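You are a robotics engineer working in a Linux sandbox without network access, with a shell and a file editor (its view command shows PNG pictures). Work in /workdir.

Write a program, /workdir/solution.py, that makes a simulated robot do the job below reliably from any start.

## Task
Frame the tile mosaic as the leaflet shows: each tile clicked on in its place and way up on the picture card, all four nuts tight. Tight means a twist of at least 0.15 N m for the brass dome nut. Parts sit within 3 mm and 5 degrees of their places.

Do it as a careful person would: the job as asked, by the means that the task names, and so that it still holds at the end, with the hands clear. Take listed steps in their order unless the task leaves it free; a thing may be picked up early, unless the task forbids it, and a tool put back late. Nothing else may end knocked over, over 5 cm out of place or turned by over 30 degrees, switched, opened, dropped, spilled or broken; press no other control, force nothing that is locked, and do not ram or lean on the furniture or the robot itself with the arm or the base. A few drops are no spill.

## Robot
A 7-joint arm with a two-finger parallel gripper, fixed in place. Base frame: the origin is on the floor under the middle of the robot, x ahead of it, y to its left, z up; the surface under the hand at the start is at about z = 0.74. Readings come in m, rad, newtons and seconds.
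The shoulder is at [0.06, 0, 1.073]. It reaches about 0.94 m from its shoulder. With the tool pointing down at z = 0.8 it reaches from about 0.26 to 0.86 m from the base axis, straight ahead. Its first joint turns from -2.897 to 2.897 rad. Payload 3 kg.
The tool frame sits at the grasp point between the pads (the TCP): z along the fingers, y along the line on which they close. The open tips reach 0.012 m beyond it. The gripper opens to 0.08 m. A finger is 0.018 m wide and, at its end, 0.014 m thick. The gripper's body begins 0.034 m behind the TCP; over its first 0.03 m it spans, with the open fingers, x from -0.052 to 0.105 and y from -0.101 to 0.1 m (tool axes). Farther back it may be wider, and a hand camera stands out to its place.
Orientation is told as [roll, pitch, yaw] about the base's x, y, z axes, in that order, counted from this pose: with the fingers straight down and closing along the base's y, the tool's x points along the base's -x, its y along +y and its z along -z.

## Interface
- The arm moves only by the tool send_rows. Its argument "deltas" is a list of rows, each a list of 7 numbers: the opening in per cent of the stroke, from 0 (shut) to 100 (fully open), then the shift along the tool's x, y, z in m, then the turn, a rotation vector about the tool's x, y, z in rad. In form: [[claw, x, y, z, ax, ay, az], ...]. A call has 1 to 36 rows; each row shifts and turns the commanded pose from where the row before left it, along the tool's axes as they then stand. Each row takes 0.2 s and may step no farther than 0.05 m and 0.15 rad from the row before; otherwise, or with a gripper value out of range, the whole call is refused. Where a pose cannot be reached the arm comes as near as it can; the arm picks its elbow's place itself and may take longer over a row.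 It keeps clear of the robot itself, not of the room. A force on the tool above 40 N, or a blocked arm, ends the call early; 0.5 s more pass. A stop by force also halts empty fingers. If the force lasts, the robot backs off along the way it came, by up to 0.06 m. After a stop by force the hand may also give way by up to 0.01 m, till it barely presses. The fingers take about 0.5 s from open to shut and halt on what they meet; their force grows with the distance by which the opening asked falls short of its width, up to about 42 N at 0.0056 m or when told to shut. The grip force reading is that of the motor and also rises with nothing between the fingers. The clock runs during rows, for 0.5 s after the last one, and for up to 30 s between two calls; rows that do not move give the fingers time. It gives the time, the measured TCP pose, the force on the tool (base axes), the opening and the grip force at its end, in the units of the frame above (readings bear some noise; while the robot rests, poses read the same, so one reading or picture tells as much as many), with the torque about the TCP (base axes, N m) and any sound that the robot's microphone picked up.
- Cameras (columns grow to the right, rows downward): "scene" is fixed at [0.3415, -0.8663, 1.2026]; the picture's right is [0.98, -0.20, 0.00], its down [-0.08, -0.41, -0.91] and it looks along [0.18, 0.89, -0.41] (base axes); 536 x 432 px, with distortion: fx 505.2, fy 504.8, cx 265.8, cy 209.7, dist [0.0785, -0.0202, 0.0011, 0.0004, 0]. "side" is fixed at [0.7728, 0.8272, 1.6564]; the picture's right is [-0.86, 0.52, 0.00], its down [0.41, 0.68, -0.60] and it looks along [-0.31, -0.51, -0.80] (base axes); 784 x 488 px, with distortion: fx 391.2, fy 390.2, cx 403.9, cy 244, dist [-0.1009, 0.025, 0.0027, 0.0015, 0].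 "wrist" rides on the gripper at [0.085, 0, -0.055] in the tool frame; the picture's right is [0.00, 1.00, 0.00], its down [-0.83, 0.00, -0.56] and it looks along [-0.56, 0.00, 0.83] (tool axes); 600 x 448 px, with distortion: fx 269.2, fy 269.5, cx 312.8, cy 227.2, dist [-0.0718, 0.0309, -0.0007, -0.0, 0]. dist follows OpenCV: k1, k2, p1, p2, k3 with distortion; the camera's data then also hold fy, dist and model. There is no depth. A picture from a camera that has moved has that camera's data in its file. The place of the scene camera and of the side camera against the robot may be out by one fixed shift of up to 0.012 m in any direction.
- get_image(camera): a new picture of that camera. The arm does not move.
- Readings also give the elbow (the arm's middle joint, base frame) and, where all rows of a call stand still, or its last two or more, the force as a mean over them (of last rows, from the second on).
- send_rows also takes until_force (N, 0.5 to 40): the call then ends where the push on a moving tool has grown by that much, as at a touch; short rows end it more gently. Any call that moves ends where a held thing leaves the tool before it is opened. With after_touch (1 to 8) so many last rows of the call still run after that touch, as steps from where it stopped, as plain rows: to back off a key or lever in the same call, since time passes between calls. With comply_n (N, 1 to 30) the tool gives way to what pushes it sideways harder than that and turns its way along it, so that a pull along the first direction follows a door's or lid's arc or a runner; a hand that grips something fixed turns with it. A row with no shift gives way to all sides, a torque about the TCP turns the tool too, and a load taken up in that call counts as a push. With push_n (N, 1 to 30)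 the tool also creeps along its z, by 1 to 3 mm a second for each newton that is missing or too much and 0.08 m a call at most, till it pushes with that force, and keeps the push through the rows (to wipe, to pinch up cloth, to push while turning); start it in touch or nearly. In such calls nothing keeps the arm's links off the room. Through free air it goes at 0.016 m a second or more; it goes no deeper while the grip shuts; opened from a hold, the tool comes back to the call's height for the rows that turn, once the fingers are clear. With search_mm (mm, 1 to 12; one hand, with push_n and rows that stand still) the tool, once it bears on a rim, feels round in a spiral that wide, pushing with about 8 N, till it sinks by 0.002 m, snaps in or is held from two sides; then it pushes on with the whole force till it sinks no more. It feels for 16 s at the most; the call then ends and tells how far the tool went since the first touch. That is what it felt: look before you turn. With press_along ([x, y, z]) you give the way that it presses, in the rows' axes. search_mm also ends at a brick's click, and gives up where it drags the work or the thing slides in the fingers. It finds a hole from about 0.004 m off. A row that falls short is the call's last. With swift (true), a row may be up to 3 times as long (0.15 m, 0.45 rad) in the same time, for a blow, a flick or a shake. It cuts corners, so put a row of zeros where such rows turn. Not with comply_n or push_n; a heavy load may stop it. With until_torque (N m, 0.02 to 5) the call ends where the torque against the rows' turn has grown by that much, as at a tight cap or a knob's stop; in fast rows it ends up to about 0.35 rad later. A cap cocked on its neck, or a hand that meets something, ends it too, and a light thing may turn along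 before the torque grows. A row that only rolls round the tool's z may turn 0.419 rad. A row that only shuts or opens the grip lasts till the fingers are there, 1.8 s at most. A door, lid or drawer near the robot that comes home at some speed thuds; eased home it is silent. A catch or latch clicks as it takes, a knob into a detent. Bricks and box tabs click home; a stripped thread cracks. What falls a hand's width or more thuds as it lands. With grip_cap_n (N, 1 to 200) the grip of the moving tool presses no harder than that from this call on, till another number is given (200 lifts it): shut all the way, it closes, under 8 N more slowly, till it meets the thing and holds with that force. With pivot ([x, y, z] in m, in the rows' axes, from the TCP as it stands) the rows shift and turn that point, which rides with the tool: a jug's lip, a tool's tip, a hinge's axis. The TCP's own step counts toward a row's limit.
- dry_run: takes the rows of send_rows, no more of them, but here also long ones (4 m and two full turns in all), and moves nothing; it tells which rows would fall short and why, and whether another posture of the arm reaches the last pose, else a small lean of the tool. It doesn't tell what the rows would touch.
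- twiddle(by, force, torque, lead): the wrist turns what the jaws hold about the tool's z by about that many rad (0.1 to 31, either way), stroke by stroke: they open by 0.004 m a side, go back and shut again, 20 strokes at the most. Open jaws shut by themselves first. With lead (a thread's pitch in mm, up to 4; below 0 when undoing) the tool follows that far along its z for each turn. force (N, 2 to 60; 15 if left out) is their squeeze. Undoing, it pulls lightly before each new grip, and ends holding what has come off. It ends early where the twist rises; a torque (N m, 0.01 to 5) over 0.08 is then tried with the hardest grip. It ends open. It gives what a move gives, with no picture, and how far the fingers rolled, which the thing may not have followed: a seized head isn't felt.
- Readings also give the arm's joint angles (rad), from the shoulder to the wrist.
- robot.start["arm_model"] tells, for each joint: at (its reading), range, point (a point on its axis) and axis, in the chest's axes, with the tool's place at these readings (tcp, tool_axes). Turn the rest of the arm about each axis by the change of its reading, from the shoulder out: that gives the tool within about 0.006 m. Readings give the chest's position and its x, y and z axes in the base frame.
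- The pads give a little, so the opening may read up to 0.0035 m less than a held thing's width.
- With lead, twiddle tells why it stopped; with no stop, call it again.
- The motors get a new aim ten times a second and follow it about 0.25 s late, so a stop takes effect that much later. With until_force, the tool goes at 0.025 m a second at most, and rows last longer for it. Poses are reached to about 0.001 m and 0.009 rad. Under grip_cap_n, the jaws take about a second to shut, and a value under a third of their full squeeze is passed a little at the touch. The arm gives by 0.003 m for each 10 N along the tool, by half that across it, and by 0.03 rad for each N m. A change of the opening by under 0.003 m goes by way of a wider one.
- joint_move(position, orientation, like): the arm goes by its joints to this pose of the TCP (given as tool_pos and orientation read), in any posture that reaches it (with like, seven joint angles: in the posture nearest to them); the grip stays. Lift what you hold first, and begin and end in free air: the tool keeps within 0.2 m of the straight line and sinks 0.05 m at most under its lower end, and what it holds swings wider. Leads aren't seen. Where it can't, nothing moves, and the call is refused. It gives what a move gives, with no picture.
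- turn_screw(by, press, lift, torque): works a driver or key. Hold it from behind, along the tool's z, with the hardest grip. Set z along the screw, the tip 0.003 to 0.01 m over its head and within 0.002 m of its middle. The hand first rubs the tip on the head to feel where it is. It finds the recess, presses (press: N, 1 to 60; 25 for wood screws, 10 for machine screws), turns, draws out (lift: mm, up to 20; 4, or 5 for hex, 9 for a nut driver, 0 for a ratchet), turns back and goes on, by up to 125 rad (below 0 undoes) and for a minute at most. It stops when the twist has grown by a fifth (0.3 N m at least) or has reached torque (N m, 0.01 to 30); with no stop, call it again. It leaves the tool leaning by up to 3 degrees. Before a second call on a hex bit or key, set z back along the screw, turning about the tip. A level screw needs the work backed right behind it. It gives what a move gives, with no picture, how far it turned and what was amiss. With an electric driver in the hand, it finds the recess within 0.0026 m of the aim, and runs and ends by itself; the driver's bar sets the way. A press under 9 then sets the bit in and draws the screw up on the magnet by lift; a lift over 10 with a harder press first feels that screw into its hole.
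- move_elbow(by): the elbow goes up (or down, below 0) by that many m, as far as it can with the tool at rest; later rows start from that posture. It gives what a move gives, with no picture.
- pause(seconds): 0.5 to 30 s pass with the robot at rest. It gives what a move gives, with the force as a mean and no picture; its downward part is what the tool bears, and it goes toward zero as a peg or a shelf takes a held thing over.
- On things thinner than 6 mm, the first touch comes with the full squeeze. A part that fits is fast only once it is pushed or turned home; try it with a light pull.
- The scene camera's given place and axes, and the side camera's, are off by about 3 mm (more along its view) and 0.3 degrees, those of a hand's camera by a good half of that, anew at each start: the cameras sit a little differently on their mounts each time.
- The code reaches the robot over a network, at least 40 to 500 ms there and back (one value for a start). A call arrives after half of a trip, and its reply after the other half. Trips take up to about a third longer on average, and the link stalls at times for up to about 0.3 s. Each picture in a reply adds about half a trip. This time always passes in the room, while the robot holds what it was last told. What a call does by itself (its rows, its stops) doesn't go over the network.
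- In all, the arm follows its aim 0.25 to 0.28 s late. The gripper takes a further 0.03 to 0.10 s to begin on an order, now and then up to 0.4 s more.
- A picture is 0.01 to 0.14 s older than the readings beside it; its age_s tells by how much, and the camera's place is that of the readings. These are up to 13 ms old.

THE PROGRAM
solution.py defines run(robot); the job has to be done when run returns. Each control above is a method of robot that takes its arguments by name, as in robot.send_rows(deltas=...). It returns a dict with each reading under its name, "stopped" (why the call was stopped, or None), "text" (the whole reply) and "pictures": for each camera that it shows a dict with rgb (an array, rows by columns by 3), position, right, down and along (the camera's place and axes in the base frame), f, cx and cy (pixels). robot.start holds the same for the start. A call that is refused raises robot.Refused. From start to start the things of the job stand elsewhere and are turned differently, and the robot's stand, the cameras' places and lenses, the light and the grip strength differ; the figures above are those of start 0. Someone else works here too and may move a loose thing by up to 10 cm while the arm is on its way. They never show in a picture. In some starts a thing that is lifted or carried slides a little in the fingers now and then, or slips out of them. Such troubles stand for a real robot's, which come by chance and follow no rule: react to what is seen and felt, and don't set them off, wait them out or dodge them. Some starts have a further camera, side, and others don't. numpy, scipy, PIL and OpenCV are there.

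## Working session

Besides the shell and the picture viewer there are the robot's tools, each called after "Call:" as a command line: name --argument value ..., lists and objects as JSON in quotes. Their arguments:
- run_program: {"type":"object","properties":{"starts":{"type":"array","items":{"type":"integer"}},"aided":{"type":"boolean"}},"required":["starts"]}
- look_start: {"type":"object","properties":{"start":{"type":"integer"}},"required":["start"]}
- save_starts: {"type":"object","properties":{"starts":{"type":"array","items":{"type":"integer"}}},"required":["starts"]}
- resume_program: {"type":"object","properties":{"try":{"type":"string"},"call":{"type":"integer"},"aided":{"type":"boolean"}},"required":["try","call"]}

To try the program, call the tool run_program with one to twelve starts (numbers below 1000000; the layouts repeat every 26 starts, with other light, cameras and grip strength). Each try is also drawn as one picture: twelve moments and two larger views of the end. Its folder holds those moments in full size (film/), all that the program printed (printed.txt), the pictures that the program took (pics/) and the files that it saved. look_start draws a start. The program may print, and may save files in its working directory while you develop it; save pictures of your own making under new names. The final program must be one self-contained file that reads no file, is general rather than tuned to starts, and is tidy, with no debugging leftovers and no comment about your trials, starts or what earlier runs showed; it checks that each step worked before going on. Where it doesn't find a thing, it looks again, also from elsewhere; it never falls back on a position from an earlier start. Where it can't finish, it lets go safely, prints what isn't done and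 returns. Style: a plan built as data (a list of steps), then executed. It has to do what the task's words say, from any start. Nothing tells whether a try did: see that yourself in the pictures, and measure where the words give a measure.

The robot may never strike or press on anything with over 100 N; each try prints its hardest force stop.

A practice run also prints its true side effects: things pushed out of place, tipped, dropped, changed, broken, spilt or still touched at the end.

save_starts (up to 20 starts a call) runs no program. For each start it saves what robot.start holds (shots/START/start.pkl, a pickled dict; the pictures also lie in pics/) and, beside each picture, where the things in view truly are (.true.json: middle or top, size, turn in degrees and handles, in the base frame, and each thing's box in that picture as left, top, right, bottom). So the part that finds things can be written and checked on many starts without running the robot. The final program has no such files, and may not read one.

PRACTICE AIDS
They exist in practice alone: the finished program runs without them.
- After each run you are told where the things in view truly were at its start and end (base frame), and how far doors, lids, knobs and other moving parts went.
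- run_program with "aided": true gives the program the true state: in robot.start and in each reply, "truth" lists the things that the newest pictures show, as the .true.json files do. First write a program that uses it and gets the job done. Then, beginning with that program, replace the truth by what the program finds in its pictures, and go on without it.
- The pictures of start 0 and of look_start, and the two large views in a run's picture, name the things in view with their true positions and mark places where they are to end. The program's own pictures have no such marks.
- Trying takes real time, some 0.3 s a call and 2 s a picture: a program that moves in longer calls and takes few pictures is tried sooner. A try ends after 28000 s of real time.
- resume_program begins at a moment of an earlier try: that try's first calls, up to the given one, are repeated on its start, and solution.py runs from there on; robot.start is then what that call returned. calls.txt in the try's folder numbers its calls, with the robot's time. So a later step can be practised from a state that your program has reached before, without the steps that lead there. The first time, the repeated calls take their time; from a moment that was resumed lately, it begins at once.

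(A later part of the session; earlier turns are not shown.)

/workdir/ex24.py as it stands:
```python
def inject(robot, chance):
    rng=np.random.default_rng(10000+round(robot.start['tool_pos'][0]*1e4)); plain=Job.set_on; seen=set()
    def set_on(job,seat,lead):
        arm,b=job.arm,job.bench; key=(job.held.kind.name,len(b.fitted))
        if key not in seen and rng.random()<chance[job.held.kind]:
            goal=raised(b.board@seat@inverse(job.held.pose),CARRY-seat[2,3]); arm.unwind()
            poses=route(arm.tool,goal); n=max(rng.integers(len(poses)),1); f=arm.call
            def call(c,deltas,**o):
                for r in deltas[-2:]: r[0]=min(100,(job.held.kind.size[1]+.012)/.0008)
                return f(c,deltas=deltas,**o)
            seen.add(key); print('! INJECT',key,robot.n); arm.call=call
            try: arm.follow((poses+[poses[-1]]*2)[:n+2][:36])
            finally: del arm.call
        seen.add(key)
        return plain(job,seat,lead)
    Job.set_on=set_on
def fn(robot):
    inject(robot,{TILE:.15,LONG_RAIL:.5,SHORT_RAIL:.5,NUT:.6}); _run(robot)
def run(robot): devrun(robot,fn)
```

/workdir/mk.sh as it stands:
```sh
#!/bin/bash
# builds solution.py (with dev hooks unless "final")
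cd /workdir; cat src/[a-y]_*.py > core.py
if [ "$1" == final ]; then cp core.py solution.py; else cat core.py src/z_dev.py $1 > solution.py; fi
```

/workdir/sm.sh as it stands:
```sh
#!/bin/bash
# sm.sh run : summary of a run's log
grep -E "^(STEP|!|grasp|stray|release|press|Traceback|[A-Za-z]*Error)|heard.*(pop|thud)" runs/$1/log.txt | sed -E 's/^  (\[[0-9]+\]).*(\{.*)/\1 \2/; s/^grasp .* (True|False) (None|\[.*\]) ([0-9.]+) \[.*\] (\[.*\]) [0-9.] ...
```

Call:
resume_program --try "024_start110" --call 429

```text
start 110: the program ran to its end; ended at 1227 s after 85 calls; force stops 0; side effects: none; picture: runs/034_start110/film.png
truly, at the start (base frame, m): long frame rail middle [0.421, 0.173, 0.75], turned -91.0 degrees; short frame rail middle [0.645, 0.372, 0.75], turned -180.0 degrees; long frame rail middle [0.484, 0.172, 0.75], turned 93.0 degrees; short frame rail middle [0.521, -0.404, 0.75], turned 15.0 degrees; brass dome nut middle [0.568, 0.433, 0.747], turned 94.0 degrees; brass dome nut middle [0.663, 0.523, 0.747], turned -14.0 degrees; brass dome nut middle [0.403, -0.174, 0.747], turned 119.0 degrees; brass dome nut middle [0.751, -0.184, 0.747], turned -131.0 degrees; red poured tile middle [0.767, -0.102, 0.746], turned -139.0 degrees; orange poured tile middle [0.73, 0.444, 0.746], turned -30.0 degrees; yellow poured tile middle [0.634, -0.126, 0.746], turned -167.0 degrees; green poured tile middle [0.437, 0.599, 0.746], turned -113.0 degrees; teal poured tile middle [0.55, 0.61, 0.746], turned 134.0 degrees; purple poured tile middle [0.714, -0.29, 0.746], turned -71.0 degrees; pink poured tile middle [0.501, 0.502, 0.746], turned -19.0 degrees; white poured tile middle [0.544, -0.28, 0.746], turned 137.0 degrees
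truly, at the end (base frame, m): long frame rail middle [0.54, 0.15, 0.762], turned 90.0 degrees; short frame rail middle [0.645, 0.372, 0.75], turned -180.0 degrees; long frame rail middle [0.71, 0.15, 0.762], turned 90.0 degrees; short frame rail middle [0.521, -0.404, 0.75], turned 15.0 degrees; brass dome nut middle [0.568, 0.433, 0.747], turned 94.0 degrees; brass dome nut middle [0.663, 0.523, 0.747], turned -14.0 degrees; brass dome nut middle [0.403, -0.174, 0.747], turned 119.0 degrees; brass dome nut middle [0.751, -0.184, 0.747], turned -131.0 degrees; red poured tile middle [0.658, 0.282, 0.764], turned -90.0 degrees; orange poured tile middle [0.658, 0.216, 0.764], turned -90.0 degrees; yellow poured tile middle [0.658, 0.15, 0.764], turned -90.0 degrees; green poured tile middle [0.658, 0.084, 0.764], turned -90.0 degrees; teal poured tile middle [0.658, 0.018, 0.764], turned -90.0 degrees; purple poured tile middle [0.592, 0.282, 0.764], turned -90.0 degrees; pink poured tile middle [0.592, 0.216, 0.764], turned -90.0 degrees; white poured tile middle [0.592, 0.15, 0.764], turned -90.0 degrees
! The mosaic is framed.
```

```bash
cd /workdir && ./sm.sh $(ls runs | tail -1) 140
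```

```text
STEP lay the top rail 0
stray 0.87 [407.2675 -50.9538 10.6061] 3.13 False False
 g False [0.0001 0.021 0. ] 0.0 [-0.0065 -0. -0.3 ]
stray 0.92 [398.7392 -58.3344 11.5738] 1.58 False False
 g False [-0.0006 0.021 0. ] 0.0 [ 0.03 0. -0.3 ]
stray 0.95 [391.2288 -58.3764 10.8956] 0.0 False True
 g True None 0.61 [1.6126 0. 0. ]
release 0.010978964036203895 0.0289
STEP lay the bottom rail 63
 g True None 0.86 [0.0546 0. 0. ]
release 0.01092581417648414 0.0288
! The mosaic is framed.
```

```bash
cd /workdir && ./mk.sh ex24.py
```

```text
(no output)
```

Call:
run_program --starts '[150,139,148,145,134,137]' --aided true

```text
start 150: the program ran to its end; ended at 2390 s after 1149 calls; force stops 1, the hardest at 40 N; side effects: none; picture: runs/035_start150/film.png
truly, at the start (base frame, m): long frame rail middle [0.429, 0.155, 0.75], turned -88.0 degrees; short frame rail middle [0.648, 0.336, 0.75], turned 4.0 degrees; long frame rail middle [0.495, 0.156, 0.75], turned 91.0 degrees; short frame rail middle [0.608, -0.183, 0.75], turned -2.0 degrees; brass dome nut middle [0.422, 0.424, 0.747], turned -86.0 degrees; brass dome nut middle [0.379, 0.401, 0.747], turned 160.0 degrees; brass dome nut middle [0.48, -0.073, 0.747], turned -9.0 degrees; brass dome nut middle [0.382, -0.233, 0.747], turned -159.0 degrees; red poured tile middle [0.666, -0.399, 0.746], turned -76.0 degrees; orange poured tile middle [0.657, 0.505, 0.746], turned -124.0 degrees; yellow poured tile middle [0.7, -0.256, 0.746], turned 2.0 degrees; green poured tile middle [0.429, 0.495, 0.746], turned 156.0 degrees; teal poured tile middle [0.619, 0.65, 0.746], turned 94.0 degrees; purple poured tile middle [0.497, -0.379, 0.746], turned -128.0 degrees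; pink poured tile middle [0.57, 0.411, 0.746], turned 124.0 degrees; white poured tile middle [0.585, -0.247, 0.746], turned 83.0 degrees
truly, at the end (base frame, m): long frame rail middle [0.71, 0.099, 0.762], turned -90.0 degrees; short frame rail middle [0.626, 0.283, 0.762], turned 0.0 degrees; long frame rail middle [0.54, 0.099, 0.762], turned 90.0 degrees; short frame rail middle [0.624, -0.085, 0.762], turned 0.0 degrees; brass dome nut middle [0.54, 0.284, 0.779], turned -132.0 degrees; brass dome nut middle [0.71, 0.283, 0.779], turned 119.0 degrees; brass dome nut middle [0.709, -0.085, 0.779], turned 68.0 degrees; brass dome nut middle [0.539, -0.084, 0.779], turned -119.0 degrees; red poured tile middle [0.658, 0.231, 0.764], turned -90.0 degrees; orange poured tile middle [0.658, 0.165, 0.764], turned -91.0 degrees; yellow poured tile middle [0.658, 0.099, 0.764], turned -90.0 degrees; green poured tile middle [0.657, 0.033, 0.764], turned -90.0 degrees; teal poured tile middle [0.657, -0.033, 0.764], turned -90.0 degrees; purple poured tile middle [0.592, 0.232, 0.764], turned -90.0 degrees; pink poured tile middle [0.592, 0.166, 0.764], turned -90.0 degrees; white poured tile middle [0.592, 0.1, 0.764], turned -90.0 degrees
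! INJECT ('tile', 0) 29
! click on tile 1 of the top row: the part has slipped from the jaws
! click on tile 5 of the top row: a finger met something beside the tile
! click on tile 2 of the bottom row: the part has slipped from the jaws
! INJECT ('long rail', 11) 369
! lay the bottom rail: the part has slipped from the jaws
! INJECT ('short rail', 12) 444
! lay the left rail: the part has slipped from the jaws
! lay the right rail: the short rail does not go down into its place
! INJECT ('nut', 14) 599
! put on the bottom left nut: the part has slipped from the jaws
! INJECT ('nut', 15) 690
! put on the top right nut: the part has slipped from the jaws
! INJECT ('nut', 16) 944
! put on the bottom right nut: the part has slipped from the jaws
! The mosaic is framed.

start 139: the program ran to its end; ended at 1722 s after 728 calls; force stops 0; side effects: none; picture: runs/035_start139/film.png
truly, at the start (base frame, m): long frame rail middle [0.292, -0.141, 0.75], turned 41.0 degrees; short frame rail middle [0.6, -0.029, 0.75], turned -61.0 degrees; long frame rail middle [0.351, -0.201, 0.75], turned -134.0 degrees; short frame rail middle [0.111, -0.613, 0.75], turned 42.0 degrees; brass dome nut middle [0.538, 0.093, 0.747], turned -21.0 degrees; brass dome nut middle [0.864, 0.007, 0.747], turned 105.0 degrees; brass dome nut middle [0.002, -0.494, 0.747], turned 53.0 degrees; brass dome nut middle [0.084, -0.36, 0.747], turned 134.0 degrees; red poured tile middle [0.274, -0.494, 0.746], turned 111.0 degrees; orange poured tile middle [0.647, 0.109, 0.746], turned 58.0 degrees; yellow poured tile middle [0.061, -0.519, 0.746], turned 152.0 degrees; green poured tile middle [0.591, 0.157, 0.746], turned -53.0 degrees; teal poured tile middle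 [0.749, -0.028, 0.746], turned -105.0 degrees; purple poured tile middle [0.124, -0.464, 0.746], turned 61.0 degrees; pink poured tile middle [0.782, 0.177, 0.746], turned 72.0 degrees; white poured tile middle [0.215, -0.703, 0.746], turned -71.0 degrees
truly, at the end (base frame, m): long frame rail middle [0.416, -0.206, 0.762], turned 45.0 degrees; short frame rail middle [0.606, -0.135, 0.763], turned -45.0 degrees; long frame rail middle [0.537, -0.326, 0.762], turned -135.0 degrees; short frame rail middle [0.347, -0.396, 0.762], turned 135.0 degrees; brass dome nut middle [0.546, -0.075, 0.779], turned -77.0 degrees; brass dome nut middle [0.864, 0.007, 0.747], turned 105.0 degrees; brass dome nut middle [0.002, -0.494, 0.747], turned 53.0 degrees; brass dome nut middle [0.022, -0.507, 0.751], turned 1.0 degrees; red poured tile middle [0.593, -0.195, 0.764], turned -134.0 degrees; orange poured tile middle [0.547, -0.242, 0.764], turned -134.0 degrees; yellow poured tile middle [0.5, -0.289, 0.764], turned -135.0 degrees; green poured tile middle [0.454, -0.336, 0.764], turned -135.0 degrees; teal poured tile middle [0.407, -0.383, 0.764], turned -135.0 degrees; purple poured tile middle [0.546, -0.149, 0.764], turned -134.0 degrees; pink poured tile middle [0.5, -0.195, 0.764], turned -135.0 degrees; white poured tile middle [0.454, -0.242, 0.764], turned -135.0 degrees
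! INJECT ('tile', 0) 27
! click on tile 1 of the top row: the part has slipped from the jaws
! click on tile 3 of the bottom row: the part has slipped from the jaws
! INJECT ('tile', 8) 215
! click on tile 2 of the bottom row: the part has slipped from the jaws
! click on tile 4 of the bottom row: the part has slipped from the jaws
! INJECT ('long rail', 10) 354
! lay the top rail: the part has slipped from the jaws
! lay the left rail: the short rail does not go down into its place
! INJECT ('short rail', 13) 524
! lay the right rail: the part has slipped from the jaws
! INJECT ('nut', 14) 564
! put on the bottom left nut: the part has slipped from the jaws
! INJECT ('nut', 15) 654
! put on the top right nut: the part has slipped from the jaws
! put on the top right nut: the nut cannot be gripped where it lies
! put on the top right nut: the nut cannot be gripped where it lies
! put on the top right nut: the nut cannot be gripped where it lies
! put on the top right nut: the nut cannot be gripped where it lies
! put on the top right nut: the nut cannot be gripped where it lies
! put on the top right nut: the nut cannot be gripped where it lies
! Not done: put on the top right nut; tighten the top right nut; put on the bottom right nut; tighten the bottom right nut; put on the top left nut; tighten the top left nut; look the mosaic over

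start 148: the program ran to its end; ended at 2434 s after 1038 calls; force stops 0; side effects: none; picture: runs/035_start148/film.png
truly, at the start (base frame, m): long frame rail middle [0.46, 0.06, 0.75], turned -90.0 degrees; short frame rail middle [0.683, 0.326, 0.75], turned -3.0 degrees; long frame rail middle [0.526, -0.019, 0.75], turned -94.0 degrees; short frame rail middle [0.698, -0.194, 0.75], turned 8.0 degrees; brass dome nut middle [0.425, 0.451, 0.747], turned 39.0 degrees; brass dome nut middle [0.545, 0.251, 0.747], turned 113.0 degrees; brass dome nut middle [0.696, -0.312, 0.747], turned -155.0 degrees; brass dome nut middle [0.784, -0.256, 0.747], turned -150.0 degrees; red poured tile middle [0.814, -0.44, 0.746], turned -150.0 degrees; orange poured tile middle [0.449, 0.3, 0.746], turned 74.0 degrees; yellow poured tile middle [0.762, -0.339, 0.746], turned -147.0 degrees; green poured tile middle [0.505, 0.392, 0.746], turned 111.0 degrees; teal poured tile middle [0.648, 0.587, 0.746], turned -112.0 degrees; purple poured tile middle [0.476, -0.313, 0.746], turned 81.0 degrees; pink poured tile middle [0.608, 0.468, 0.746], turned -147.0 degrees; white poured tile middle [0.644, -0.384, 0.746], turned -18.0 degrees
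truly, at the end (base frame, m): long frame rail middle [0.589, 0.049, 0.762], turned -90.0 degrees; short frame rail middle [0.674, 0.233, 0.762], turned 0.0 degrees; long frame rail middle [0.76, 0.049, 0.762], turned -90.0 degrees; short frame rail middle [0.675, -0.136, 0.762], turned 0.0 degrees; brass dome nut middle [0.76, 0.233, 0.779], turned 145.0 degrees; brass dome nut middle [0.59, 0.233, 0.779], turned 148.0 degrees; brass dome nut middle [0.59, -0.135, 0.779], turned -171.0 degrees; brass dome nut middle [0.76, -0.135, 0.779], turned 170.0 degrees; red poured tile middle [0.708, 0.181, 0.764], turned -90.0 degrees; orange poured tile middle [0.708, 0.115, 0.764], turned -90.0 degrees; yellow poured tile middle [0.708, 0.049, 0.764], turned -90.0 degrees; green poured tile middle [0.708, -0.017, 0.764], turned -90.0 degrees; teal poured tile middle [0.708, -0.083, 0.764], turned -90.0 degrees; purple poured tile middle [0.642, 0.181, 0.764], turned -90.0 degrees; pink poured tile middle [0.642, 0.115, 0.764], turned -90.0 degrees; white poured tile middle [0.642, 0.049, 0.764], turned -90.0 degrees
! INJECT ('tile', 9) 232
! click on tile 4 of the bottom row: the part has slipped from the jaws
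! INJECT ('long rail', 11) 322
! lay the bottom rail: the part has slipped from the jaws
! INJECT ('short rail', 13) 424
! lay the right rail: the part has slipped from the jaws
! INJECT ('nut', 14) 492
! put on the bottom left nut: the part has slipped from the jaws
! INJECT ('nut', 15) 642
! put on the top right nut: the part has slipped from the jaws
! INJECT ('nut', 16) 735
! put on the bottom right nut: the part has slipped from the jaws
! INJECT ('nut', 17) 836
! put on the top left nut: the part has slipped from the jaws
! The mosaic is framed.

start 145: the program ran to its end; ended at 2909 s after 1291 calls; force stops 1, the hardest at 40 N; side effects: none; picture: runs/035_start145/film.png
truly, at the start (base frame, m): long frame rail middle [0.46, 0.116, 0.75], turned -85.0 degrees; short frame rail middle [0.682, 0.337, 0.75], turned -6.0 degrees; long frame rail middle [0.538, 0.066, 0.75], turned 92.0 degrees; short frame rail middle [0.67, -0.132, 0.75], turned 5.0 degrees; brass dome nut middle [0.671, 0.408, 0.747], turned 51.0 degrees; brass dome nut middle [0.66, 0.596, 0.747], turned -114.0 degrees; brass dome nut middle [0.63, -0.302, 0.747], turned 58.0 degrees; brass dome nut middle [0.579, -0.311, 0.747], turned 169.0 degrees; red poured tile middle [0.733, -0.22, 0.746], turned 14.0 degrees; orange poured tile middle [0.758, 0.471, 0.746], turned 161.0 degrees; yellow poured tile middle [0.795, -0.337, 0.746], turned 88.0 degrees; green poured tile middle [0.587, 0.427, 0.746], turned -26.0 degrees; teal poured tile middle [0.558, 0.636, 0.746], turned 152.0 degrees; purple poured tile middle [0.51, -0.208, 0.746], turned -142.0 degrees; pink poured tile middle [0.507, 0.512, 0.746], turned -10.0 degrees; white poured tile middle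 [0.561, -0.399, 0.746], turned 5.0 degrees
truly, at the end (base frame, m): long frame rail middle [0.761, 0.1, 0.762], turned -91.0 degrees; short frame rail middle [0.678, 0.285, 0.762], turned 179.0 degrees; long frame rail middle [0.59, 0.101, 0.762], turned 89.0 degrees; short frame rail middle [0.673, -0.084, 0.762], turned 0.0 degrees; brass dome nut middle [0.592, 0.285, 0.779], turned 10.0 degrees; brass dome nut middle [0.762, 0.283, 0.779], turned 111.0 degrees; brass dome nut middle [0.759, -0.085, 0.779], turned 96.0 degrees; brass dome nut middle [0.589, -0.083, 0.779], turned 175.0 degrees; red poured tile middle [0.709, 0.232, 0.764], turned -91.0 degrees; orange poured tile middle [0.709, 0.166, 0.764], turned -90.0 degrees; yellow poured tile middle [0.708, 0.1, 0.764], turned -90.0 degrees; green poured tile middle [0.708, 0.034, 0.764], turned -90.0 degrees; teal poured tile middle [0.707, -0.032, 0.764], turned -90.0 degrees; purple poured tile middle [0.643, 0.233, 0.764], turned -91.0 degrees; pink poured tile middle [0.643, 0.167, 0.764], turned -91.0 degrees; white poured tile middle [0.642, 0.101, 0.764], turned -90.0 degrees
! INJECT ('tile', 1) 62
! click on tile 2 of the top row: the part has slipped from the jaws
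! click on tile 2 of the top row: the jaws shut to 0.001 m, not on the tile
! click on tile 3 of the top row: the part has slipped from the jaws
! INJECT ('tile', 3) 201
! click on tile 4 of the top row: the part has slipped from the jaws
! INJECT ('long rail', 10) 402
! lay the top rail: the part has slipped from the jaws
! INJECT ('long rail', 11) 478
! lay the bottom rail: the part has slipped from the jaws
! lay the bottom rail: the part has slipped from the jaws
! INJECT ('short rail', 12) 609
! lay the left rail: the part has slipped from the jaws
! lay the left rail: the part has slipped from the jaws
! INJECT ('nut', 14) 742
! put on the bottom left nut: the part has slipped from the jaws
! INJECT ('nut', 15) 839
! put on the top right nut: the part has slipped from the jaws
! INJECT ('nut', 17) 1035
! put on the top left nut: the part has slipped from the jaws
! put on the top left nut: the part has slipped from the jaws
! The mosaic is framed.

start 134: the program ran to its end; ended at 2404 s after 1063 calls; force stops 1, the hardest at 40 N; side effects: none; picture: runs/035_start134/film.png
truly, at the start (base frame, m): long frame rail middle [0.369, 0.109, 0.75], turned -89.0 degrees; short frame rail middle [0.541, 0.349, 0.75], turned -171.0 degrees; long frame rail middle [0.429, 0.038, 0.75], turned -88.0 degrees; short frame rail middle [0.687, -0.268, 0.75], turned -88.0 degrees; brass dome nut middle [0.333, 0.376, 0.747], turned -21.0 degrees; brass dome nut middle [0.422, 0.269, 0.747], turned 153.0 degrees; brass dome nut middle [0.344, -0.414, 0.747], turned 120.0 degrees; brass dome nut middle [0.349, -0.212, 0.747], turned 60.0 degrees; red poured tile middle [0.404, -0.314, 0.746], turned -11.0 degrees; orange poured tile middle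 [0.365, 0.497, 0.746], turned -34.0 degrees; yellow poured tile middle [0.586, -0.294, 0.746], turned -27.0 degrees; green poured tile middle [0.393, 0.402, 0.746], turned -81.0 degrees; teal poured tile middle [0.647, 0.423, 0.746], turned -103.0 degrees; purple poured tile middle [0.624, -0.193, 0.746], turned -112.0 degrees; pink poured tile middle [0.53, 0.606, 0.746], turned 83.0 degrees; white poured tile middle [0.488, -0.29, 0.746], turned 23.0 degrees
truly, at the end (base frame, m): long frame rail middle [0.661, 0.049, 0.762], turned -90.0 degrees; short frame rail middle [0.577, 0.234, 0.762], turned 180.0 degrees; long frame rail middle [0.491, 0.05, 0.762], turned -90.0 degrees; short frame rail middle [0.575, -0.135, 0.762], turned 0.0 degrees; brass dome nut middle [0.661, 0.233, 0.779], turned -59.0 degrees; brass dome nut middle [0.491, 0.234, 0.779], turned -15.0 degrees; brass dome nut middle [0.49, -0.134, 0.779], turned -92.0 degrees; brass dome nut middle [0.66, -0.135, 0.779], turned -154.0 degrees; red poured tile middle [0.609, 0.181, 0.764], turned -89.0 degrees; orange poured tile middle [0.609, 0.115, 0.764], turned -90.0 degrees; yellow poured tile middle [0.609, 0.049, 0.764], turned -90.0 degrees; green poured tile middle [0.609, -0.017, 0.764], turned -90.0 degrees; teal poured tile middle [0.608, -0.083, 0.764], turned -90.0 degrees; purple poured tile middle [0.543, 0.181, 0.764], turned -91.0 degrees; pink poured tile middle [0.543, 0.115, 0.764], turned -90.0 degrees; white poured tile middle [0.543, 0.049, 0.764], turned -90.0 degrees
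! INJECT ('tile', 9) 177
! click on tile 4 of the bottom row: the part has slipped from the jaws
! INJECT ('short rail', 12) 291
! lay the left rail: the part has slipped from the jaws
! INJECT ('nut', 14) 402
! put on the bottom left nut: the part has slipped from the jaws
! put on the bottom left nut: the nut does not sit right
! put on the bottom left nut: the nut does not sit right
! INJECT ('nut', 15) 652
! put on the top right nut: the part has slipped from the jaws
! INJECT ('nut', 16) 835
! put on the bottom right nut: the part has slipped from the jaws
! INJECT ('nut', 17) 969
! put on the top left nut: the part has slipped from the jaws
! The mosaic is framed.

start 137: the program ran to its end; ended at 2112 s after 939 calls; force stops 0; side effects: none; picture: runs/035_start137/film.png
truly, at the start (base frame, m): long frame rail middle [0.311, -0.205, 0.75], turned -134.0 degrees; short frame rail middle [0.827, -0.193, 0.75], turned 37.0 degrees; long frame rail middle [0.352, -0.244, 0.75], turned -134.0 degrees; short frame rail middle [0.296, -0.571, 0.75], turned -41.0 degrees; brass dome nut middle [0.562, -0.118, 0.747], turned 98.0 degrees; brass dome nut middle [0.687, -0.104, 0.747], turned -162.0 degrees; brass dome nut middle [0.185, -0.263, 0.747], turned 5.0 degrees; brass dome nut middle [0.141, -0.458, 0.747], turned 141.0 degrees; red poured tile middle [0.13, -0.383, 0.746], turned 145.0 degrees; orange poured tile middle [0.819, -0.072, 0.746], turned 135.0 degrees; yellow poured tile middle [0.201, -0.764, 0.746], turned -15.0 degrees; green poured tile middle [0.647, -0.214, 0.746], turned -39.0 degrees; teal poured tile middle [0.69, -0.012, 0.746], turned -28.0 degrees; purple poured tile middle [0.068, -0.755, 0.746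], turned -6.0 degrees; pink poured tile middle [0.535, -0.044, 0.746], turned 131.0 degrees; white poured tile middle [0.202, -0.62, 0.746], turned -50.0 degrees
truly, at the end (base frame, m): long frame rail middle [0.502, -0.433, 0.762], turned -135.0 degrees; short frame rail middle [0.311, -0.501, 0.762], turned -46.0 degrees; long frame rail middle [0.383, -0.311, 0.762], turned 45.0 degrees; short frame rail middle [0.573, -0.243, 0.762], turned -46.0 degrees; brass dome nut middle [0.513, -0.182, 0.779], turned 52.0 degrees; brass dome nut middle [0.251, -0.44, 0.779], turned 124.0 degrees; brass dome nut middle [0.633, -0.303, 0.779], turned 55.0 degrees; brass dome nut middle [0.371, -0.561, 0.779], turned 142.0 degrees; red poured tile middle [0.559, -0.302, 0.764], turned -135.0 degrees; orange poured tile middle [0.512, -0.348, 0.764], turned -135.0 degrees; yellow poured tile middle [0.465, -0.395, 0.764], turned -135.0 degrees; green poured tile middle [0.418, -0.441, 0.764], turned -135.0 degrees; teal poured tile middle [0.371, -0.488, 0.764], turned -135.0 degrees; purple poured tile middle [0.513, -0.255, 0.764], turned -135.0 degrees; pink poured tile middle [0.466, -0.302, 0.764], turned -135.0 degrees; white poured tile middle [0.419, -0.348, 0.764], turned -135.0 degrees
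! click on tile 2 of the top row: the jaws shut to 0.000 m, not on the tile
! click on tile 3 of the top row: the part has slipped from the jaws
! INJECT ('tile', 7) 187
! click on tile 5 of the bottom row: the part has slipped from the jaws
! INJECT ('tile', 8) 216
! click on tile 2 of the bottom row: the part has slipped from the jaws
! INJECT ('long rail', 10) 331
! lay the top rail: the part has slipped from the jaws
! INJECT ('long rail', 11) 401
! lay the bottom rail: the part has slipped from the jaws
! INJECT ('short rail', 12) 449
! lay the left rail: the part has slipped from the jaws
! INJECT ('nut', 14) 557
! put on the bottom left nut: the part has slipped from the jaws
! INJECT ('nut', 16) 719
! put on the bottom right nut: the part has slipped from the jaws
! INJECT ('nut', 17) 833
! put on the top left nut: the part has slipped from the jaws
! The mosaic is framed.
```

```bash
cd /workdir; grep -n "passed its limit" runs/035_*/log.txt | cut -c1-260; for s in 150 145 134; do echo == $s; ./sm.sh 035_start$s 110 | grep -v "^release" | awk '/^STEP put on the/{p=1} p' | head -70; done
```

```text
runs/035_start134/log.txt:1439:  [1045] send n=1 claw=30.0 sum=[0. 0. 0.] | t 2376.2 [0.6612, 0.233, 0.7871] [0.002, -0.002, 1.668] F [-1.61, -0.94, 2.02] M [-0.02, -0.01, 0.01] w 0.0253 stopped in row 1: the force on the tool passed its limit at 40 N (the rea
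runs/035_start145/log.txt:520:  [358] send n=1 claw=59.2 sum=[0. 0. 0.] | t 879.7 [0.6408, 0.1662, 0.7821] [0.006, 0.005, -1.567] F [-1.35, -0.81, 2.11] M [-0.02, -0.04, -0.02] w 0.0592 stopped in row 1: the force on the tool passed its limit at 40 N (the read
runs/035_start150/log.txt:1365:  [1009] send until_force=6 n=7 claw=0.0 sum=[-0.   0.   8.1] | t 2121.3 [0.5401, -0.0828, 0.7932] [0.0, 0.004, 2.953] F [-0.7, -0.1, -0.8] M [0.02, 0.0, 0.04] w 0.0212 stopped in row 5: the force on the tool passed its limit at 
== 150
STEP put on the bottom left nut 590
! INJECT ('nut', 14) 599
! put on the bottom left nut: the part has slipped from the jaws
STEP put on the bottom left nut 600
stray 0.99 [-218.0684 -119.7794 8.107 ] 0.06 False True
STEP put on the top right nut 682
! INJECT ('nut', 15) 690
! put on the top right nut: the part has slipped from the jaws
STEP put on the top right nut 691
stray 0.85 [178.4681 -58.6714 40.5467] 0.1 False False
 g False None 0.42 [-0.1877 0. -0.097 ]
stray 0.97 [235.3915 -81.077 7.6516] 0.01 False True
STEP put on the bottom right nut 935
! INJECT ('nut', 16) 944
! put on the bottom right nut: the part has slipped from the jaws
STEP put on the bottom right nut 945
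stray 0.91 [223.992 -89.4488 7.4973] 3.11 False False
 g False None 0.7 [ 0.8697 -0.35 0.0016]
stray 1.0 [ 261.5402 -102.3597 10.8373] 1.58 False False
 g False None 0.42 [-1.5644 -0.1489 0.1222]
stray 0.97 [284.2183 -98.3101 7.7672] 0.03 False True
STEP look the mosaic over 1145
! The mosaic is framed.
== 145
STEP put on the bottom left nut 736
! INJECT ('nut', 14) 742
! put on the bottom left nut: the part has slipped from the jaws
STEP put on the bottom left nut 743
stray 0.99 [-279.5122 -28.6931 7.8261] 0.03 False True
STEP put on the top right nut 832
! INJECT ('nut', 15) 839
! put on the top right nut: the part has slipped from the jaws
STEP put on the top right nut 840
stray 0.97 [308.939 104.8928 7.7859] 0.03 False True
STEP put on the top left nut 1009
 g False None 0.7 [ 0.8714 -0.35 -0. ]
stray 0.98 [-399.8265 -99.6679 7.5088] 0.0 False True
! INJECT ('nut', 17) 1035
! put on the top left nut: the part has slipped from the jaws
STEP put on the top left nut 1036
stray 0.97 [-239.621 85.4478 7.4894] 3.09 False False
 g False None 0.83 [-0.5257 -0.35 -0.0037]
stray 0.99 [-281.6032 -83.1009 10.8603] 1.61 False False
 g False None 0.16 [1.7935 0. 0.1567]
stray 0.94 [-332.1526 -91.8172 7.4986] 3.12 False False
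 g False None 0.7 [ 2.9682 -0.35 0.0024]
stray 0.98 [-340.0653 -103.4072 11.1408] 1.54 False False
 g False None 0.87 [ 3.0667 -0.3448 -0.1806]
stray 0.98 [-341.7021 -96.9897 7.7388] 0.02 False True
! put on the top left nut: the part has slipped from the jaws
STEP put on the top left nut 1133
stray 0.98 [-341.2926 -96.2142 7.9483] 0.04 False True
STEP look the mosaic over 1287
! The mosaic is framed.
== 134
STEP put on the bottom left nut 395
! INJECT ('nut', 14) 402
! put on the bottom left nut: the part has slipped from the jaws
STEP put on the bottom left nut 403
stray 0.93 [-188.6749 -120.7158 7.4938] 3.1 False False
 g False None 0.86 [-0.8135 -0.3497 0.0428]
stray 0.96 [-181.8799 -188.3957 10.9387] 1.59 False False
 g False None 0.71 [ 1.7821 -0.35 0.0136]
stray 0.98 [-179.4244 -179.8799 7.7633] 0.03 False True
! put on the bottom left nut: the nut does not sit right
STEP put on the bottom left nut 480
stray 0.93 [-187.4238 -83.5777 41.25 ] 2.41 False False
 g False None 0.92 [ 1.0721 -0.3448 -0.1795]
stray 0.96 [-289.7405 -70.835 10.9117] 1.62 False False
 g False None 0.04 [1.3045 0. 0.0438]
stray 0.98 [-302.0878 -74.0844 7.858 ] 0.04 False True
! put on the bottom left nut: the nut does not sit right
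STEP put on the bottom left nut 550
stray 0.82 [-184.9881 -78.8354 42.0076] 0.29 False False
 g False None 0.07 [-2.7744 0. -0.0094]
stray 1.0 [-236.832 -78.6313 7.7378] 0.02 False True
STEP put on the top right nut 645
! INJECT ('nut', 15) 652
! put on the top right nut: the part has slipped from the jaws
STEP put on the top right nut 653
stray 0.95 [278.4605 20.1688 7.7193] 0.02 False True
STEP put on the bottom right nut 829
! INJECT ('nut', 16) 835
! put on the bottom right nut: the part has slipped from the jaws
STEP put on the bottom right nut 836
stray 0.92 [ 217.1773 -135.1171 7.4945] 3.1 False False
 g False None 0.72 [ 1.9391 -0.3499 -0.0189]
stray 1.0 [ 221.6856 -158.276 10.7602] 1.55 False False
 g False None 1.0 [-1.7034 -0.3496 0.0491]
stray 1.0 [ 217.3988 -159.3182 7.8645] 0.04 False True
STEP put on the top left nut 963
! INJECT ('nut', 17) 969
! put on the top left nut: the part has slipped from the jaws
STEP put on the top left nut 970
stray 0.97 [-301.9285 -191.4536 8.0106] 0.05 False True
STEP look the mosaic over 1059
! The mosaic is framed.
```

```bash
cd /workdir && cat lg.sh; ./lg.sh 035_start134 466 480 175; echo; ./lg.sh 035_start134 538 550 175
```

```text
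#!/bin/bash
# lg.sh run from to : compact log between calls
awk -v a=$2 -v b=$3 '/^  \[/{n=substr($1,2)+0} n>=a&&n<=b' runs/$1/log.txt | grep -v 'get_image' | sed 's/stopped in row/STOP/; s/the force on the tool changed by as much as was asked.*/force/; s/; the commanded.*//; s/^  //; s/send //; s/, / /g' | cut -c1-${4:-230}
held nut [-1.317   0.3386  0.5988] [0. 0. 0.] 0.89 0.89
board 0.76 [ 1.204  -0.6368 -0.0001] -1.6019782960493092
[467] n=3 claw=0.0 sum=[ 2.  -0.8 17.6] | t 1109.0 [0.4904 0.2343 0.7993] [-0.002 0.0 -2.613] F [0.08 0.27 -0.57] M [0.03 0.01 -0.01] w 0.0214  
[468] n=3 claw=0.0 sum=[ 0.6  0.7 -0.6] | t 1110.3 [0.4912 0.2334 0.8003] [-0.002 0.0 -2.613] F [0.28 0.15 -0.23] M [-0.01 0.03 -0.03] w 0.0214  
[469] n=3 claw=0.0 sum=[ 0.3 -0.5  0.4] | t 1111.9 [0.492 0.234 0.8001] [0.0 -0.008 -2.613] F [0.01 0.42 -0.37] M [0.0 0.0 0.02] w 0.0214  
[470] n=3 claw=0.0 sum=[-0.7 -0.3  0.2] | t 1113.3 [0.4921 0.234 0.8002] [0.0 -0.008 -2.613] F [0.3 0.03 -0.39] M [0.02 0.01 0.04] w 0.0214  
[471] until_force=6 n=8 claw=0.0 sum=[ 0.1 -0.   9.3] | t 1115.2 [0.4916 0.2352 0.7951] [0.0 -0.008 -2.613] F [0.9 0.4 0.6] M [-0.01 0.01 0.03] w 0.0214 STOP 6: force
left align [0.343  1.2385 1.2036]
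release 0.0 0.0014
[472] n=1 claw=31.4 sum=[0. 0. 0.] | t 1116.7 [0.4908 0.2342 0.7951] [-0.002 0.0 -2.613] F [0.08 0.27 0.13] M [-0.04 0.0 0.05] w 0.031  
[473] n=12 claw=31.4 sum=[ -0.   -0.1 -75. ] | t 1119.9 [0.4909 0.2352 0.8698] [-0.002 0.0 -2.613] F [-0.18 -0.14 0.3] M [0.01 -0.03 -0.02] w 0.031  
TILT brass dome nut [0.493 0.24 0.784] -169.0 35
confirm the bottom left nut 0.25 [-0.5281  0.5556 -0.4973] [-0.1056  0.4316  0.0187]
[475] n=30 claw=31.4 sum=[  4.7 -14.3 -32. ] | t 1127.1 [0.5114 0.2449 0.9014] [-0.003 0.206 0.499] F [0.24 0.07 0.02] M [0.02 0.01 0.01] w 0.031  
TILT brass dome nut [0.493 0.24 0.784] -169.0 35
confirm the bottom left nut 0.29 [-0.3273 -0.2253  0.0943] [-0.0478 -0.6861 -0.0136]
[477] n=16 claw=31.4 sum=[ 1.3 29.1  0.4] | t 1131.5 [0.4809 0.2554 0.9005] [-0.002 0.205 1.998] F [-0.01 0.08 -0.09] M [-0.01 -0.02 -0.01] w 0.031  
TILT brass dome nut [0.493 0.24 0.784] -169.0 35
confirm the bottom left nut 0.31 [ 0.3139  0.0916 -0.0904] [-0.2081 -0.2716  0.0062]
[479] n=16 claw=31.4 sum=[ 2.  28.7 -0.3] | t 1135.9 [0.4691 0.2268 0.9018] [-0.002 0.203 -2.789] F [-0.07 -0.05 0.03] M [0.01 -0.01 -0.02] w 0.031  
TILT brass dome nut [0.493 0.24 0.784] -169.0 35
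confirm the bottom left nut 0.33 [-0.3744 -0.0575  0.0625] [0.1359 0.1799 0.0313]
! put on the bottom left nut: the nut does not sit right
STEP put on the bottom left nut 480

held nut [-1.0538  0.3698  0.9535] [0. 0. 0.] 0.89 0.89
board 0.76 [ 1.195  -0.5441 -0.0001] -1.7923694596361448
[539] n=3 claw=0.0 sum=[ 3.   1.  15.9] | t 1301.2 [0.4921 0.2339 0.8014] [0.0 0.0 -2.618] F [0.32 0.13 -0.51] M [0.02 0.02 0.01] w 0.021  
[540] n=3 claw=0.0 sum=[-0.2 -0.5  0.4] | t 1302.6 [0.4915 0.2346 0.8015] [0.0 0.0 -2.627] F [0.03 0.01 -0.27] M [0.05 0.05 0.04] w 0.021  
[541] until_force=6 n=8 claw=0.0 sum=[-0.  -0.   9.5] | t 1304.8 [0.4928 0.2348 0.7962] [-0.007 -0.003 -2.628] F [-0.5 0.4 0.5] M [-0.01 0.0 0.01] w 0.021 STOP 7: force
left align [1.0762 0.5973 1.2457]
release 0.0 0.0014
[542] n=1 claw=31.0 sum=[0. 0. 0.] | t 1305.9 [0.4928 0.2347 0.7962] [-0.007 -0.003 -2.628] F [0.07 0.28 0.18] M [0.01 0.0 -0.06] w 0.0308  
[543] n=12 claw=31.0 sum=[ -0.2  -0.5 -75. ] | t 1309.1 [0.4919 0.2353 0.8706] [-0.007 -0.003 -2.628] F [-0.05 0.07 -0.11] M [0.01 -0.05 0.0] w 0.0308  
TILT brass dome nut [0.497 0.235 0.784] 146.0 35
confirm the bottom left nut 0.12 [ 0.6116 -0.0673  0.1717] [ 0.0741 -0.2081  0.0294]
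[545] n=30 claw=31.0 sum=[  4.2 -13.9 -31.1] | t 1316.3 [0.5121 0.2455 0.9016] [-0.005 0.197 0.494] F [0.12 -0.38 -0.05] M [0.0 0.0 -0.01] w 0.0308  
TILT brass dome nut [0.497 0.235 0.784] 146.0 35
confirm the bottom left nut 0.44 [ 0.0661 -1.0032 -0.2773] [-0.9262  1.025   0.0245]
[547] n=16 claw=31.0 sum=[ 2.1 29.4  0.7] | t 1320.7 [0.4808 0.2553 0.9005] [0.002 0.201 1.997] F [-0.19 0.21 -0.09] M [-0.03 -0.03 0.01] w 0.0308  
TILT brass dome nut [0.497 0.235 0.784] 146.0 35
confirm the bottom left nut 0.35 [ 0.9118  1.0465 -0.3929] [-0.3701 -0.2839  0.0413]
[549] n=16 claw=31.0 sum=[ 2.1 28.6 -0.3] | t 1325.2 [0.469 0.2257 0.9014] [-0.002 0.199 -2.78] F [0.27 -0.25 0.32] M [0.01 0.01 -0.01] w 0.0308  
TILT brass dome nut [0.497 0.235 0.784] 146.0 35
confirm the bottom left nut 0.29 [-0.9057 -0.263   0.1431] [0.102  0.4479 0.0099]
! put on the bottom left nut: the nut does not sit right
STEP put on the bottom left nut 550
```

```bash
cd /workdir && cat > t47.py <<'E'
import re,glob,sys,numpy as np
rows=[]
for f in sorted(glob.glob(sys.argv[1]+'/log.txt')):
    held=None; lefts=[]; cur=None
    for l in open(f):
        if l.startswith('held nut'): held=[float(x) for x in re.findall(r'-?\d+\.?\d*(?:e-?\d+)?',l)[:3]]
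        elif l.startswith('held'): held=None
        if l.startswith('left') and held: lefts.append((l.split()[1],[round(float(x),1) for x in re.findall(r'-?\d+\.?\d*(?:e-?\d+)?',l)]))
        if l.startswith('confirm') and lefts:
            q=float(l.split('nut')[1].split()[0]); rows.append((f[5:17],np.round(held,1).tolist(),lefts,q)); lefts=[]; held=None
rows.sort(key=lambda r:r[2][-1][1][2])
print(len(rows)); print([r[2][-1][1][2] for r in rows])
for r in rows:
    if r[3]<.5 or len(r[2])>1 or r[2][-1][1][2]>.7: print(r)
print(np.round(np.percentile([r[1] for r in rows],[0,10,50,90,100],axis=0),1))
E
python3 t47.py 'runs/0[23][0-9]_*'; grep -B12 -A6 "\[1009\]" runs/035_start150/log.txt | grep -v get_im | cut -c1-200 | tail -14
```

```text
38
[-1.1, -0.7, -0.7, -0.7, -0.5, -0.5, -0.5, -0.5, -0.4, -0.4, -0.4, -0.4, -0.3, -0.3, -0.3, -0.3, -0.3, -0.3, -0.3, -0.2, -0.2, -0.2, -0.1, -0.1, -0.1, -0.0, 0.1, 0.1, 0.1, 0.1, 0.1, 0.2, 0.3, 0.8, 1.2, 1.2, 1.2, 1.4]
('035_start148', [-2.1, 0.4, -0.7], [('align', [1.7, 0.2, 0.8])], 1.0)
('021_start112', [-0.7, -0.0, 0.3], [('align', [-0.3, -0.1, 1.2])], 0.98)
('035_start134', [-1.3, 0.3, 0.6], [('align', [0.3, 1.2, 1.2])], 0.25)
('035_start134', [-1.1, 0.4, 1.0], [('align', [1.1, 0.6, 1.2])], 0.12)
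('035_start150', [-1.1, 0.5, -0.1], [('align', [0.2, 0.2, 1.4])], 0.92)
[[-2.1 -0.1 -0.7]
 [-1.1 -0.  -0.1]
 [-0.5  0.2  0.2]
 [-0.3  0.4  0.6]
 [ 0.   0.6  1. ]]
  [1002] send until_force=6 n=9 claw=40.0 sum=[-0.   0.  24.1] | t 2111.8 [0.5266, -0.1849, 0.7535] [0.0, 0.0, 2.681] F [-1.1, -0.5, -0.3] M [0.01, 0.0, 0.02] w 0.0402  
  [1003] send grip_cap_n=24 n=1 claw=0.0 sum=[0. 0. 0.] | t 2113.2 [0.5258, -0.1844, 0.7539] [0.0, 0.0, 2.681] F [0.05, 0.43, 0.32] M [-0.02, 0.01, 0.0] w 0.0212  
  [1004] send n=6 claw=0.0 sum=[ -0.   0. -62.] | t 2115.1 [0.5243, -0.1834, 0.8161] [0.0, 0.0, 2.681] F [0.6, -0.1, -0.5] M [0.01, 0.02, -0.03] w 0.0212  
  [1005] send n=6 claw=0.0 sum=[-21.7 -98.6   0.2] | t 2117.0 [0.5387, -0.0834, 0.8163] [0.0, 0.004, 2.953] F [-0.05, 0.31, -0.15] M [-0.01, 0.0, -0.01] w 0.0212  
held nut [-1.1213  0.5176 -0.0692] [0. 0. 0.] 0.96 0.96
board 0.75 [-0.053   0.3267  0.    ] -7.171712097810193
  [1007] send n=3 claw=0.0 sum=[ 1.  -0.6 18.5] | t 2118.6 [0.5407, -0.0844, 0.7981] [-0.002, -0.005, 2.953] F [-0.14, -0.06, -0.48] M [-0.01, 0.02, 0.01] w 0.0212  
  [1008] send n=3 claw=0.0 sum=[-1.1 -1.3  0.3] | t 2119.8 [0.5396, -0.0827, 0.7969] [0.0, 0.004, 2.953] F [0.15, -0.15, -0.04] M [0.0, -0.03, 0.04] w 0.0212  
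  [1009] send until_force=6 n=7 claw=0.0 sum=[-0.   0.   8.1] | t 2121.3 [0.5401, -0.0828, 0.7932] [0.0, 0.004, 2.953] F [-0.7, -0.1, -0.8] M [0.02, 0.0, 0.04] w 0.0212 stopped in row 5: the force on 
left align [0.2115 0.1684 1.3669]
release 0.0 0.0012
  [1010] send n=1 claw=31.2 sum=[0. 0. 0.] | t 2122.4 [0.5401, -0.0828, 0.7932] [0.0, 0.004, 2.953] F [-0.03, -0.12, -0.09] M [0.03, -0.02, 0.03] w 0.0312  
  [1011] send n=12 claw=31.2 sum=[  0.3   0.  -75. ] | t 2125.4 [0.5398, -0.0818, 0.8673] [0.0, 0.004, 2.953] F [0.24, -0.13, 0.22] M [0.0, 0.0, -0.05] w 0.0312  
confirm the bottom right nut 0.92 [ 0.2471  0.6153 -0.0991] [0.6892 0.3109 0.0131]
```

```bash
cd /workdir && for s in 150 139; do n=$(grep -n "does not go down" runs/035_start$s/log.txt | head -1 | cut -d: -f1); sed -n "$((n-62)),$((n+2))p" runs/035_start$s/log.txt | grep -v get_image | sed 's/stopped in row/STOP/; s/the force on the tool changed by as much as was asked.*/force/; s/; the commanded.*//; s/^  //; s/send //; s/, / /g; s/ | t [0-9.]*//' | grep -E "^(held|board|left|grasp|!|TILT|STEP)|search|until" | cut -c1-200; echo; done
```

```text
[513] until_force=6 n=21 claw=0.0 sum=[-0.   0.  25.2] [0.6254 0.2832 0.7726] [0.0 0.002 3.14] F [-0.9 0.4 0.3] M [-0.01 -0.08 -0.01] w 0.0212 STOP 21: force
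left align [ 0.7273 -0.3174 -0.3377]
STEP lay the right rail 517
grasp the right rail True None 0.58 [ 0.6067 -0.1836  0.7607] [3.1025 0.     0.    ] 0.039999999999999994
[527] until_force=6 n=8 claw=40.0 sum=[-0.   0.1 23.7] [0.6071 -0.1824 0.7608] [0.004 -0.004 3.101] F [0.1 0.2 -0.3] M [0.02 -0.01 -0.02] w 0.0399  
held short rail [-0.3806  0.4403  0.1362] [ 0.133  -1.4016  1.8763] 0.91 0.91
board 0.83 [0.6479 1.3789 0.    ] 2.11128020851473
[537] until_force=6 n=21 claw=0.0 sum=[-0.1  0.1 24.6] [0.6271 -0.0839 0.7914] [-0.009 0.01 3.141] F [0.6 -0.9 0.5] M [-0.01 -0.11 -0.01] w 0.0212 STOP 7: force
left align [ 1.9262  0.5384 18.2626]
[538] until_force=6 n=18 claw=0.0 sum=[-0.2  0.2 21.3] [0.627 -0.0842 0.7912] [-0.011 0.014 -3.14] F [0.2 -0.4 0.2] M [0.06 -0.07 0.01] w 0.0212 STOP 3: force
left lower [ 1.8262  0.2384 18.0626]
held short rail [0.1097 0.0264 0.081 ] [ 0.0387  7.0805 -0.1789] 0.88 0.88
board 0.74 [0.6523 1.4152 0.    ] 2.245486707526012
left look [ 1.7224  0.2158 17.9772]
[540] push_n=6 search_mm=4 n=3 claw=0.0 sum=[0. 0. 0.] [0.6245 -0.0847 0.7839] [-0.011 0.06 -3.138] F [-1.15 -0.17 4.71] M [-0.01 -0.03 0.02] w 0.0212 STOP 3: it sank and bears again or is held from t
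left feel [-0.7776 -0.2842 10.6772]
[541] until_force=6 n=12 claw=0.0 sum=[-0.8  0.2 13.7] [0.6246 -0.0847 0.7839] [-0.011 0.06 -3.138] F [-1.0 0.6 0.0] M [0.04 0.0 -0.01] w 0.0212 STOP 4: force
left lower [-0.6776 -0.2842 10.6772]
TILT short frame rail [0.626 -0.084 0.773] 0.0 7
held short rail [-0.4708  0.01    0.0809] [ 0.0844 51.1531  1.8645] 0.57 0.87
board 0.71 [0.8145 1.1861 0.    ] 3.221887767981646
left look [-2.2029 -0.1345 10.6244]
[548] until_force=6 n=21 claw=0.0 sum=[ 1.3 -0.  24.9] [0.6278 -0.0843 0.7915] [-0.001 -0.047 3.136] F [-0.2 0.9 1.8] M [0.03 -0.12 0.03] w 0.0212 STOP 6: force
left align [ 0.9971  0.2655 18.2244]
[549] until_force=6 n=18 claw=0.0 sum=[ 1.   0.  21.2] [0.6275 -0.0843 0.7912] [-0.002 -0.049 3.138] F [-0.5 -0.3 1.2] M [-0.02 -0.15 -0.06] w 0.0212 STOP 4: force
left lower [ 0.6971  0.2655 17.9244]
[550] push_n=6 search_mm=4 n=3 claw=0.0 sum=[0. 0. 0.] [0.6247 -0.0849 0.7783] [-0.002 -0.049 -3.131] F [-0.47 -0.38 4.38] M [-0.01 -0.05 0.0] w 0.0212 STOP 3: it sank and bears again or is held from 
left feel [-2.1029 -0.3345  5.0244]
! lay the right rail: the short rail does not go down into its place
STEP lay the right rail 550

held long rail [0.0022 0.1933 0.223 ] [ 0.0563 -0.0227 -3.5031] 0.94 0.94
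board 0.89 [-0.4166  0.4484  0.    ] 1.6337193956875438
[448] until_force=6 n=29 claw=0.0 sum=[-0.1 -0.1 34.7] [0.417 -0.2043 0.7723] [0.004 0.003 0.788] F [-0.4 1.2 0.6] M [-0.2 0.19 -0.08] w 0.0215 STOP 29: force
left align [-1.0268  0.7972 -0.2227]
STEP lay the left rail 452
grasp the left rail True None 0.65 [ 0.6002 -0.0297  0.7608] [2.077 0.    0.   ] 0.039999999999999994
[458] until_force=6 n=8 claw=40.0 sum=[ 0.   0.  23.5] [0.5991 -0.0287 0.761] [0.0 -0.002 2.075] F [0.0 -0.1 -0.6] M [0.03 -0.01 -0.02] w 0.0401  
held short rail [-0.3317  0.219   0.1053] [-0.0084  1.7265 -1.3917] 0.84 0.84
board 0.9 [ 0.168  -0.5135 -0.    ] 1.4558618414818072
[468] until_force=6 n=22 claw=0.0 sum=[ 0.2  0.1 25.4] [0.6074 -0.1341 0.7816] [-0.001 0.0 2.356] F [0.2 -0.3 0.0] M [-0.01 0.03 0.01] w 0.0211 STOP 15: force
left align [ 0.7729 -0.1578  8.4931]
[469] until_force=6 n=10 claw=0.0 sum=[-0.   0.  11.5] [0.6076 -0.1342 0.7818] [0.004 -0.008 2.356] F [-0.5 0.2 -0.5] M [-0.06 -0.02 0.01] w 0.0211 STOP 3: force
left lower [ 0.9729 -0.2578  8.6931]
held short rail [-2.0397  0.0267  0.3522] [ 0.0405 27.6118  1.2842] 0.65 0.81
board 0.66 [ 0.1844 -1.0485 -0.    ] -2.340382620224327
left look [-1.0137  1.7186  8.4027]
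[471] push_n=6 search_mm=4 n=3 claw=0.0 sum=[0. 0. 0.] [0.6083 -0.1348 0.7782] [0.005 -0.007 2.353] F [0.1 0.61 5.35] M [-0.05 -0.09 0.01] w 0.0211  {'the tool went since the first touch': [0.0012 -0.
left feel [-0.3137  1.1186  4.8027]
[472] until_force=6 n=7 claw=0.0 sum=[ 0.1 -0.   7.8] [0.6079 -0.1346 0.7783] [0.005 -0.007 2.355] F [-1.0 -2.8 2.2] M [-0.09 -0.05 0.01] w 0.0211 STOP 4: force
left lower [-0.7137  1.3186  4.9027]
held short rail [ 4.7057 -0.0029 -0.8937] [ 0.0082 32.1124 -3.1511] 0.66 0.85
board 0.63 [-0.2061 -0.1321  0.    ] -9.21243551595409
left look [ 0.3241 -0.2989  5.58  ]
[476] until_force=6 n=21 claw=0.0 sum=[ 1.4  0.1 24.5] [0.6075 -0.1348 0.7791] [-0.007 -0.054 2.346] F [1.3 1.3 0.0] M [0.0 0.01 0.05] w 0.0211 STOP 17: force
left align [-0.0759 -0.4989  6.38  ]
[477] until_force=6 n=8 claw=0.0 sum=[0.5 0.1 9.4] [0.608 -0.1352 0.7787] [-0.007 -0.054 2.346] F [0.3 1.0 2.4] M [0.0 -0.04 0.02] w 0.0211 STOP 5: force
left lower [ 0.4241 -0.8989  5.98  ]
[478] push_n=6 search_mm=4 n=3 claw=0.0 sum=[0. 0. 0.] [0.6048 -0.1337 0.7783] [-0.017 -0.065 2.384] F [0.17 0.47 5.39] M [0.07 0.03 -0.5] w 0.0212  {'the tool went since the first touch': [-0.0032 0.
left feel [-2.7759  0.6011  5.58  ]
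! lay the left rail: the short rail does not go down into its place
STEP lay the left rail 478
```

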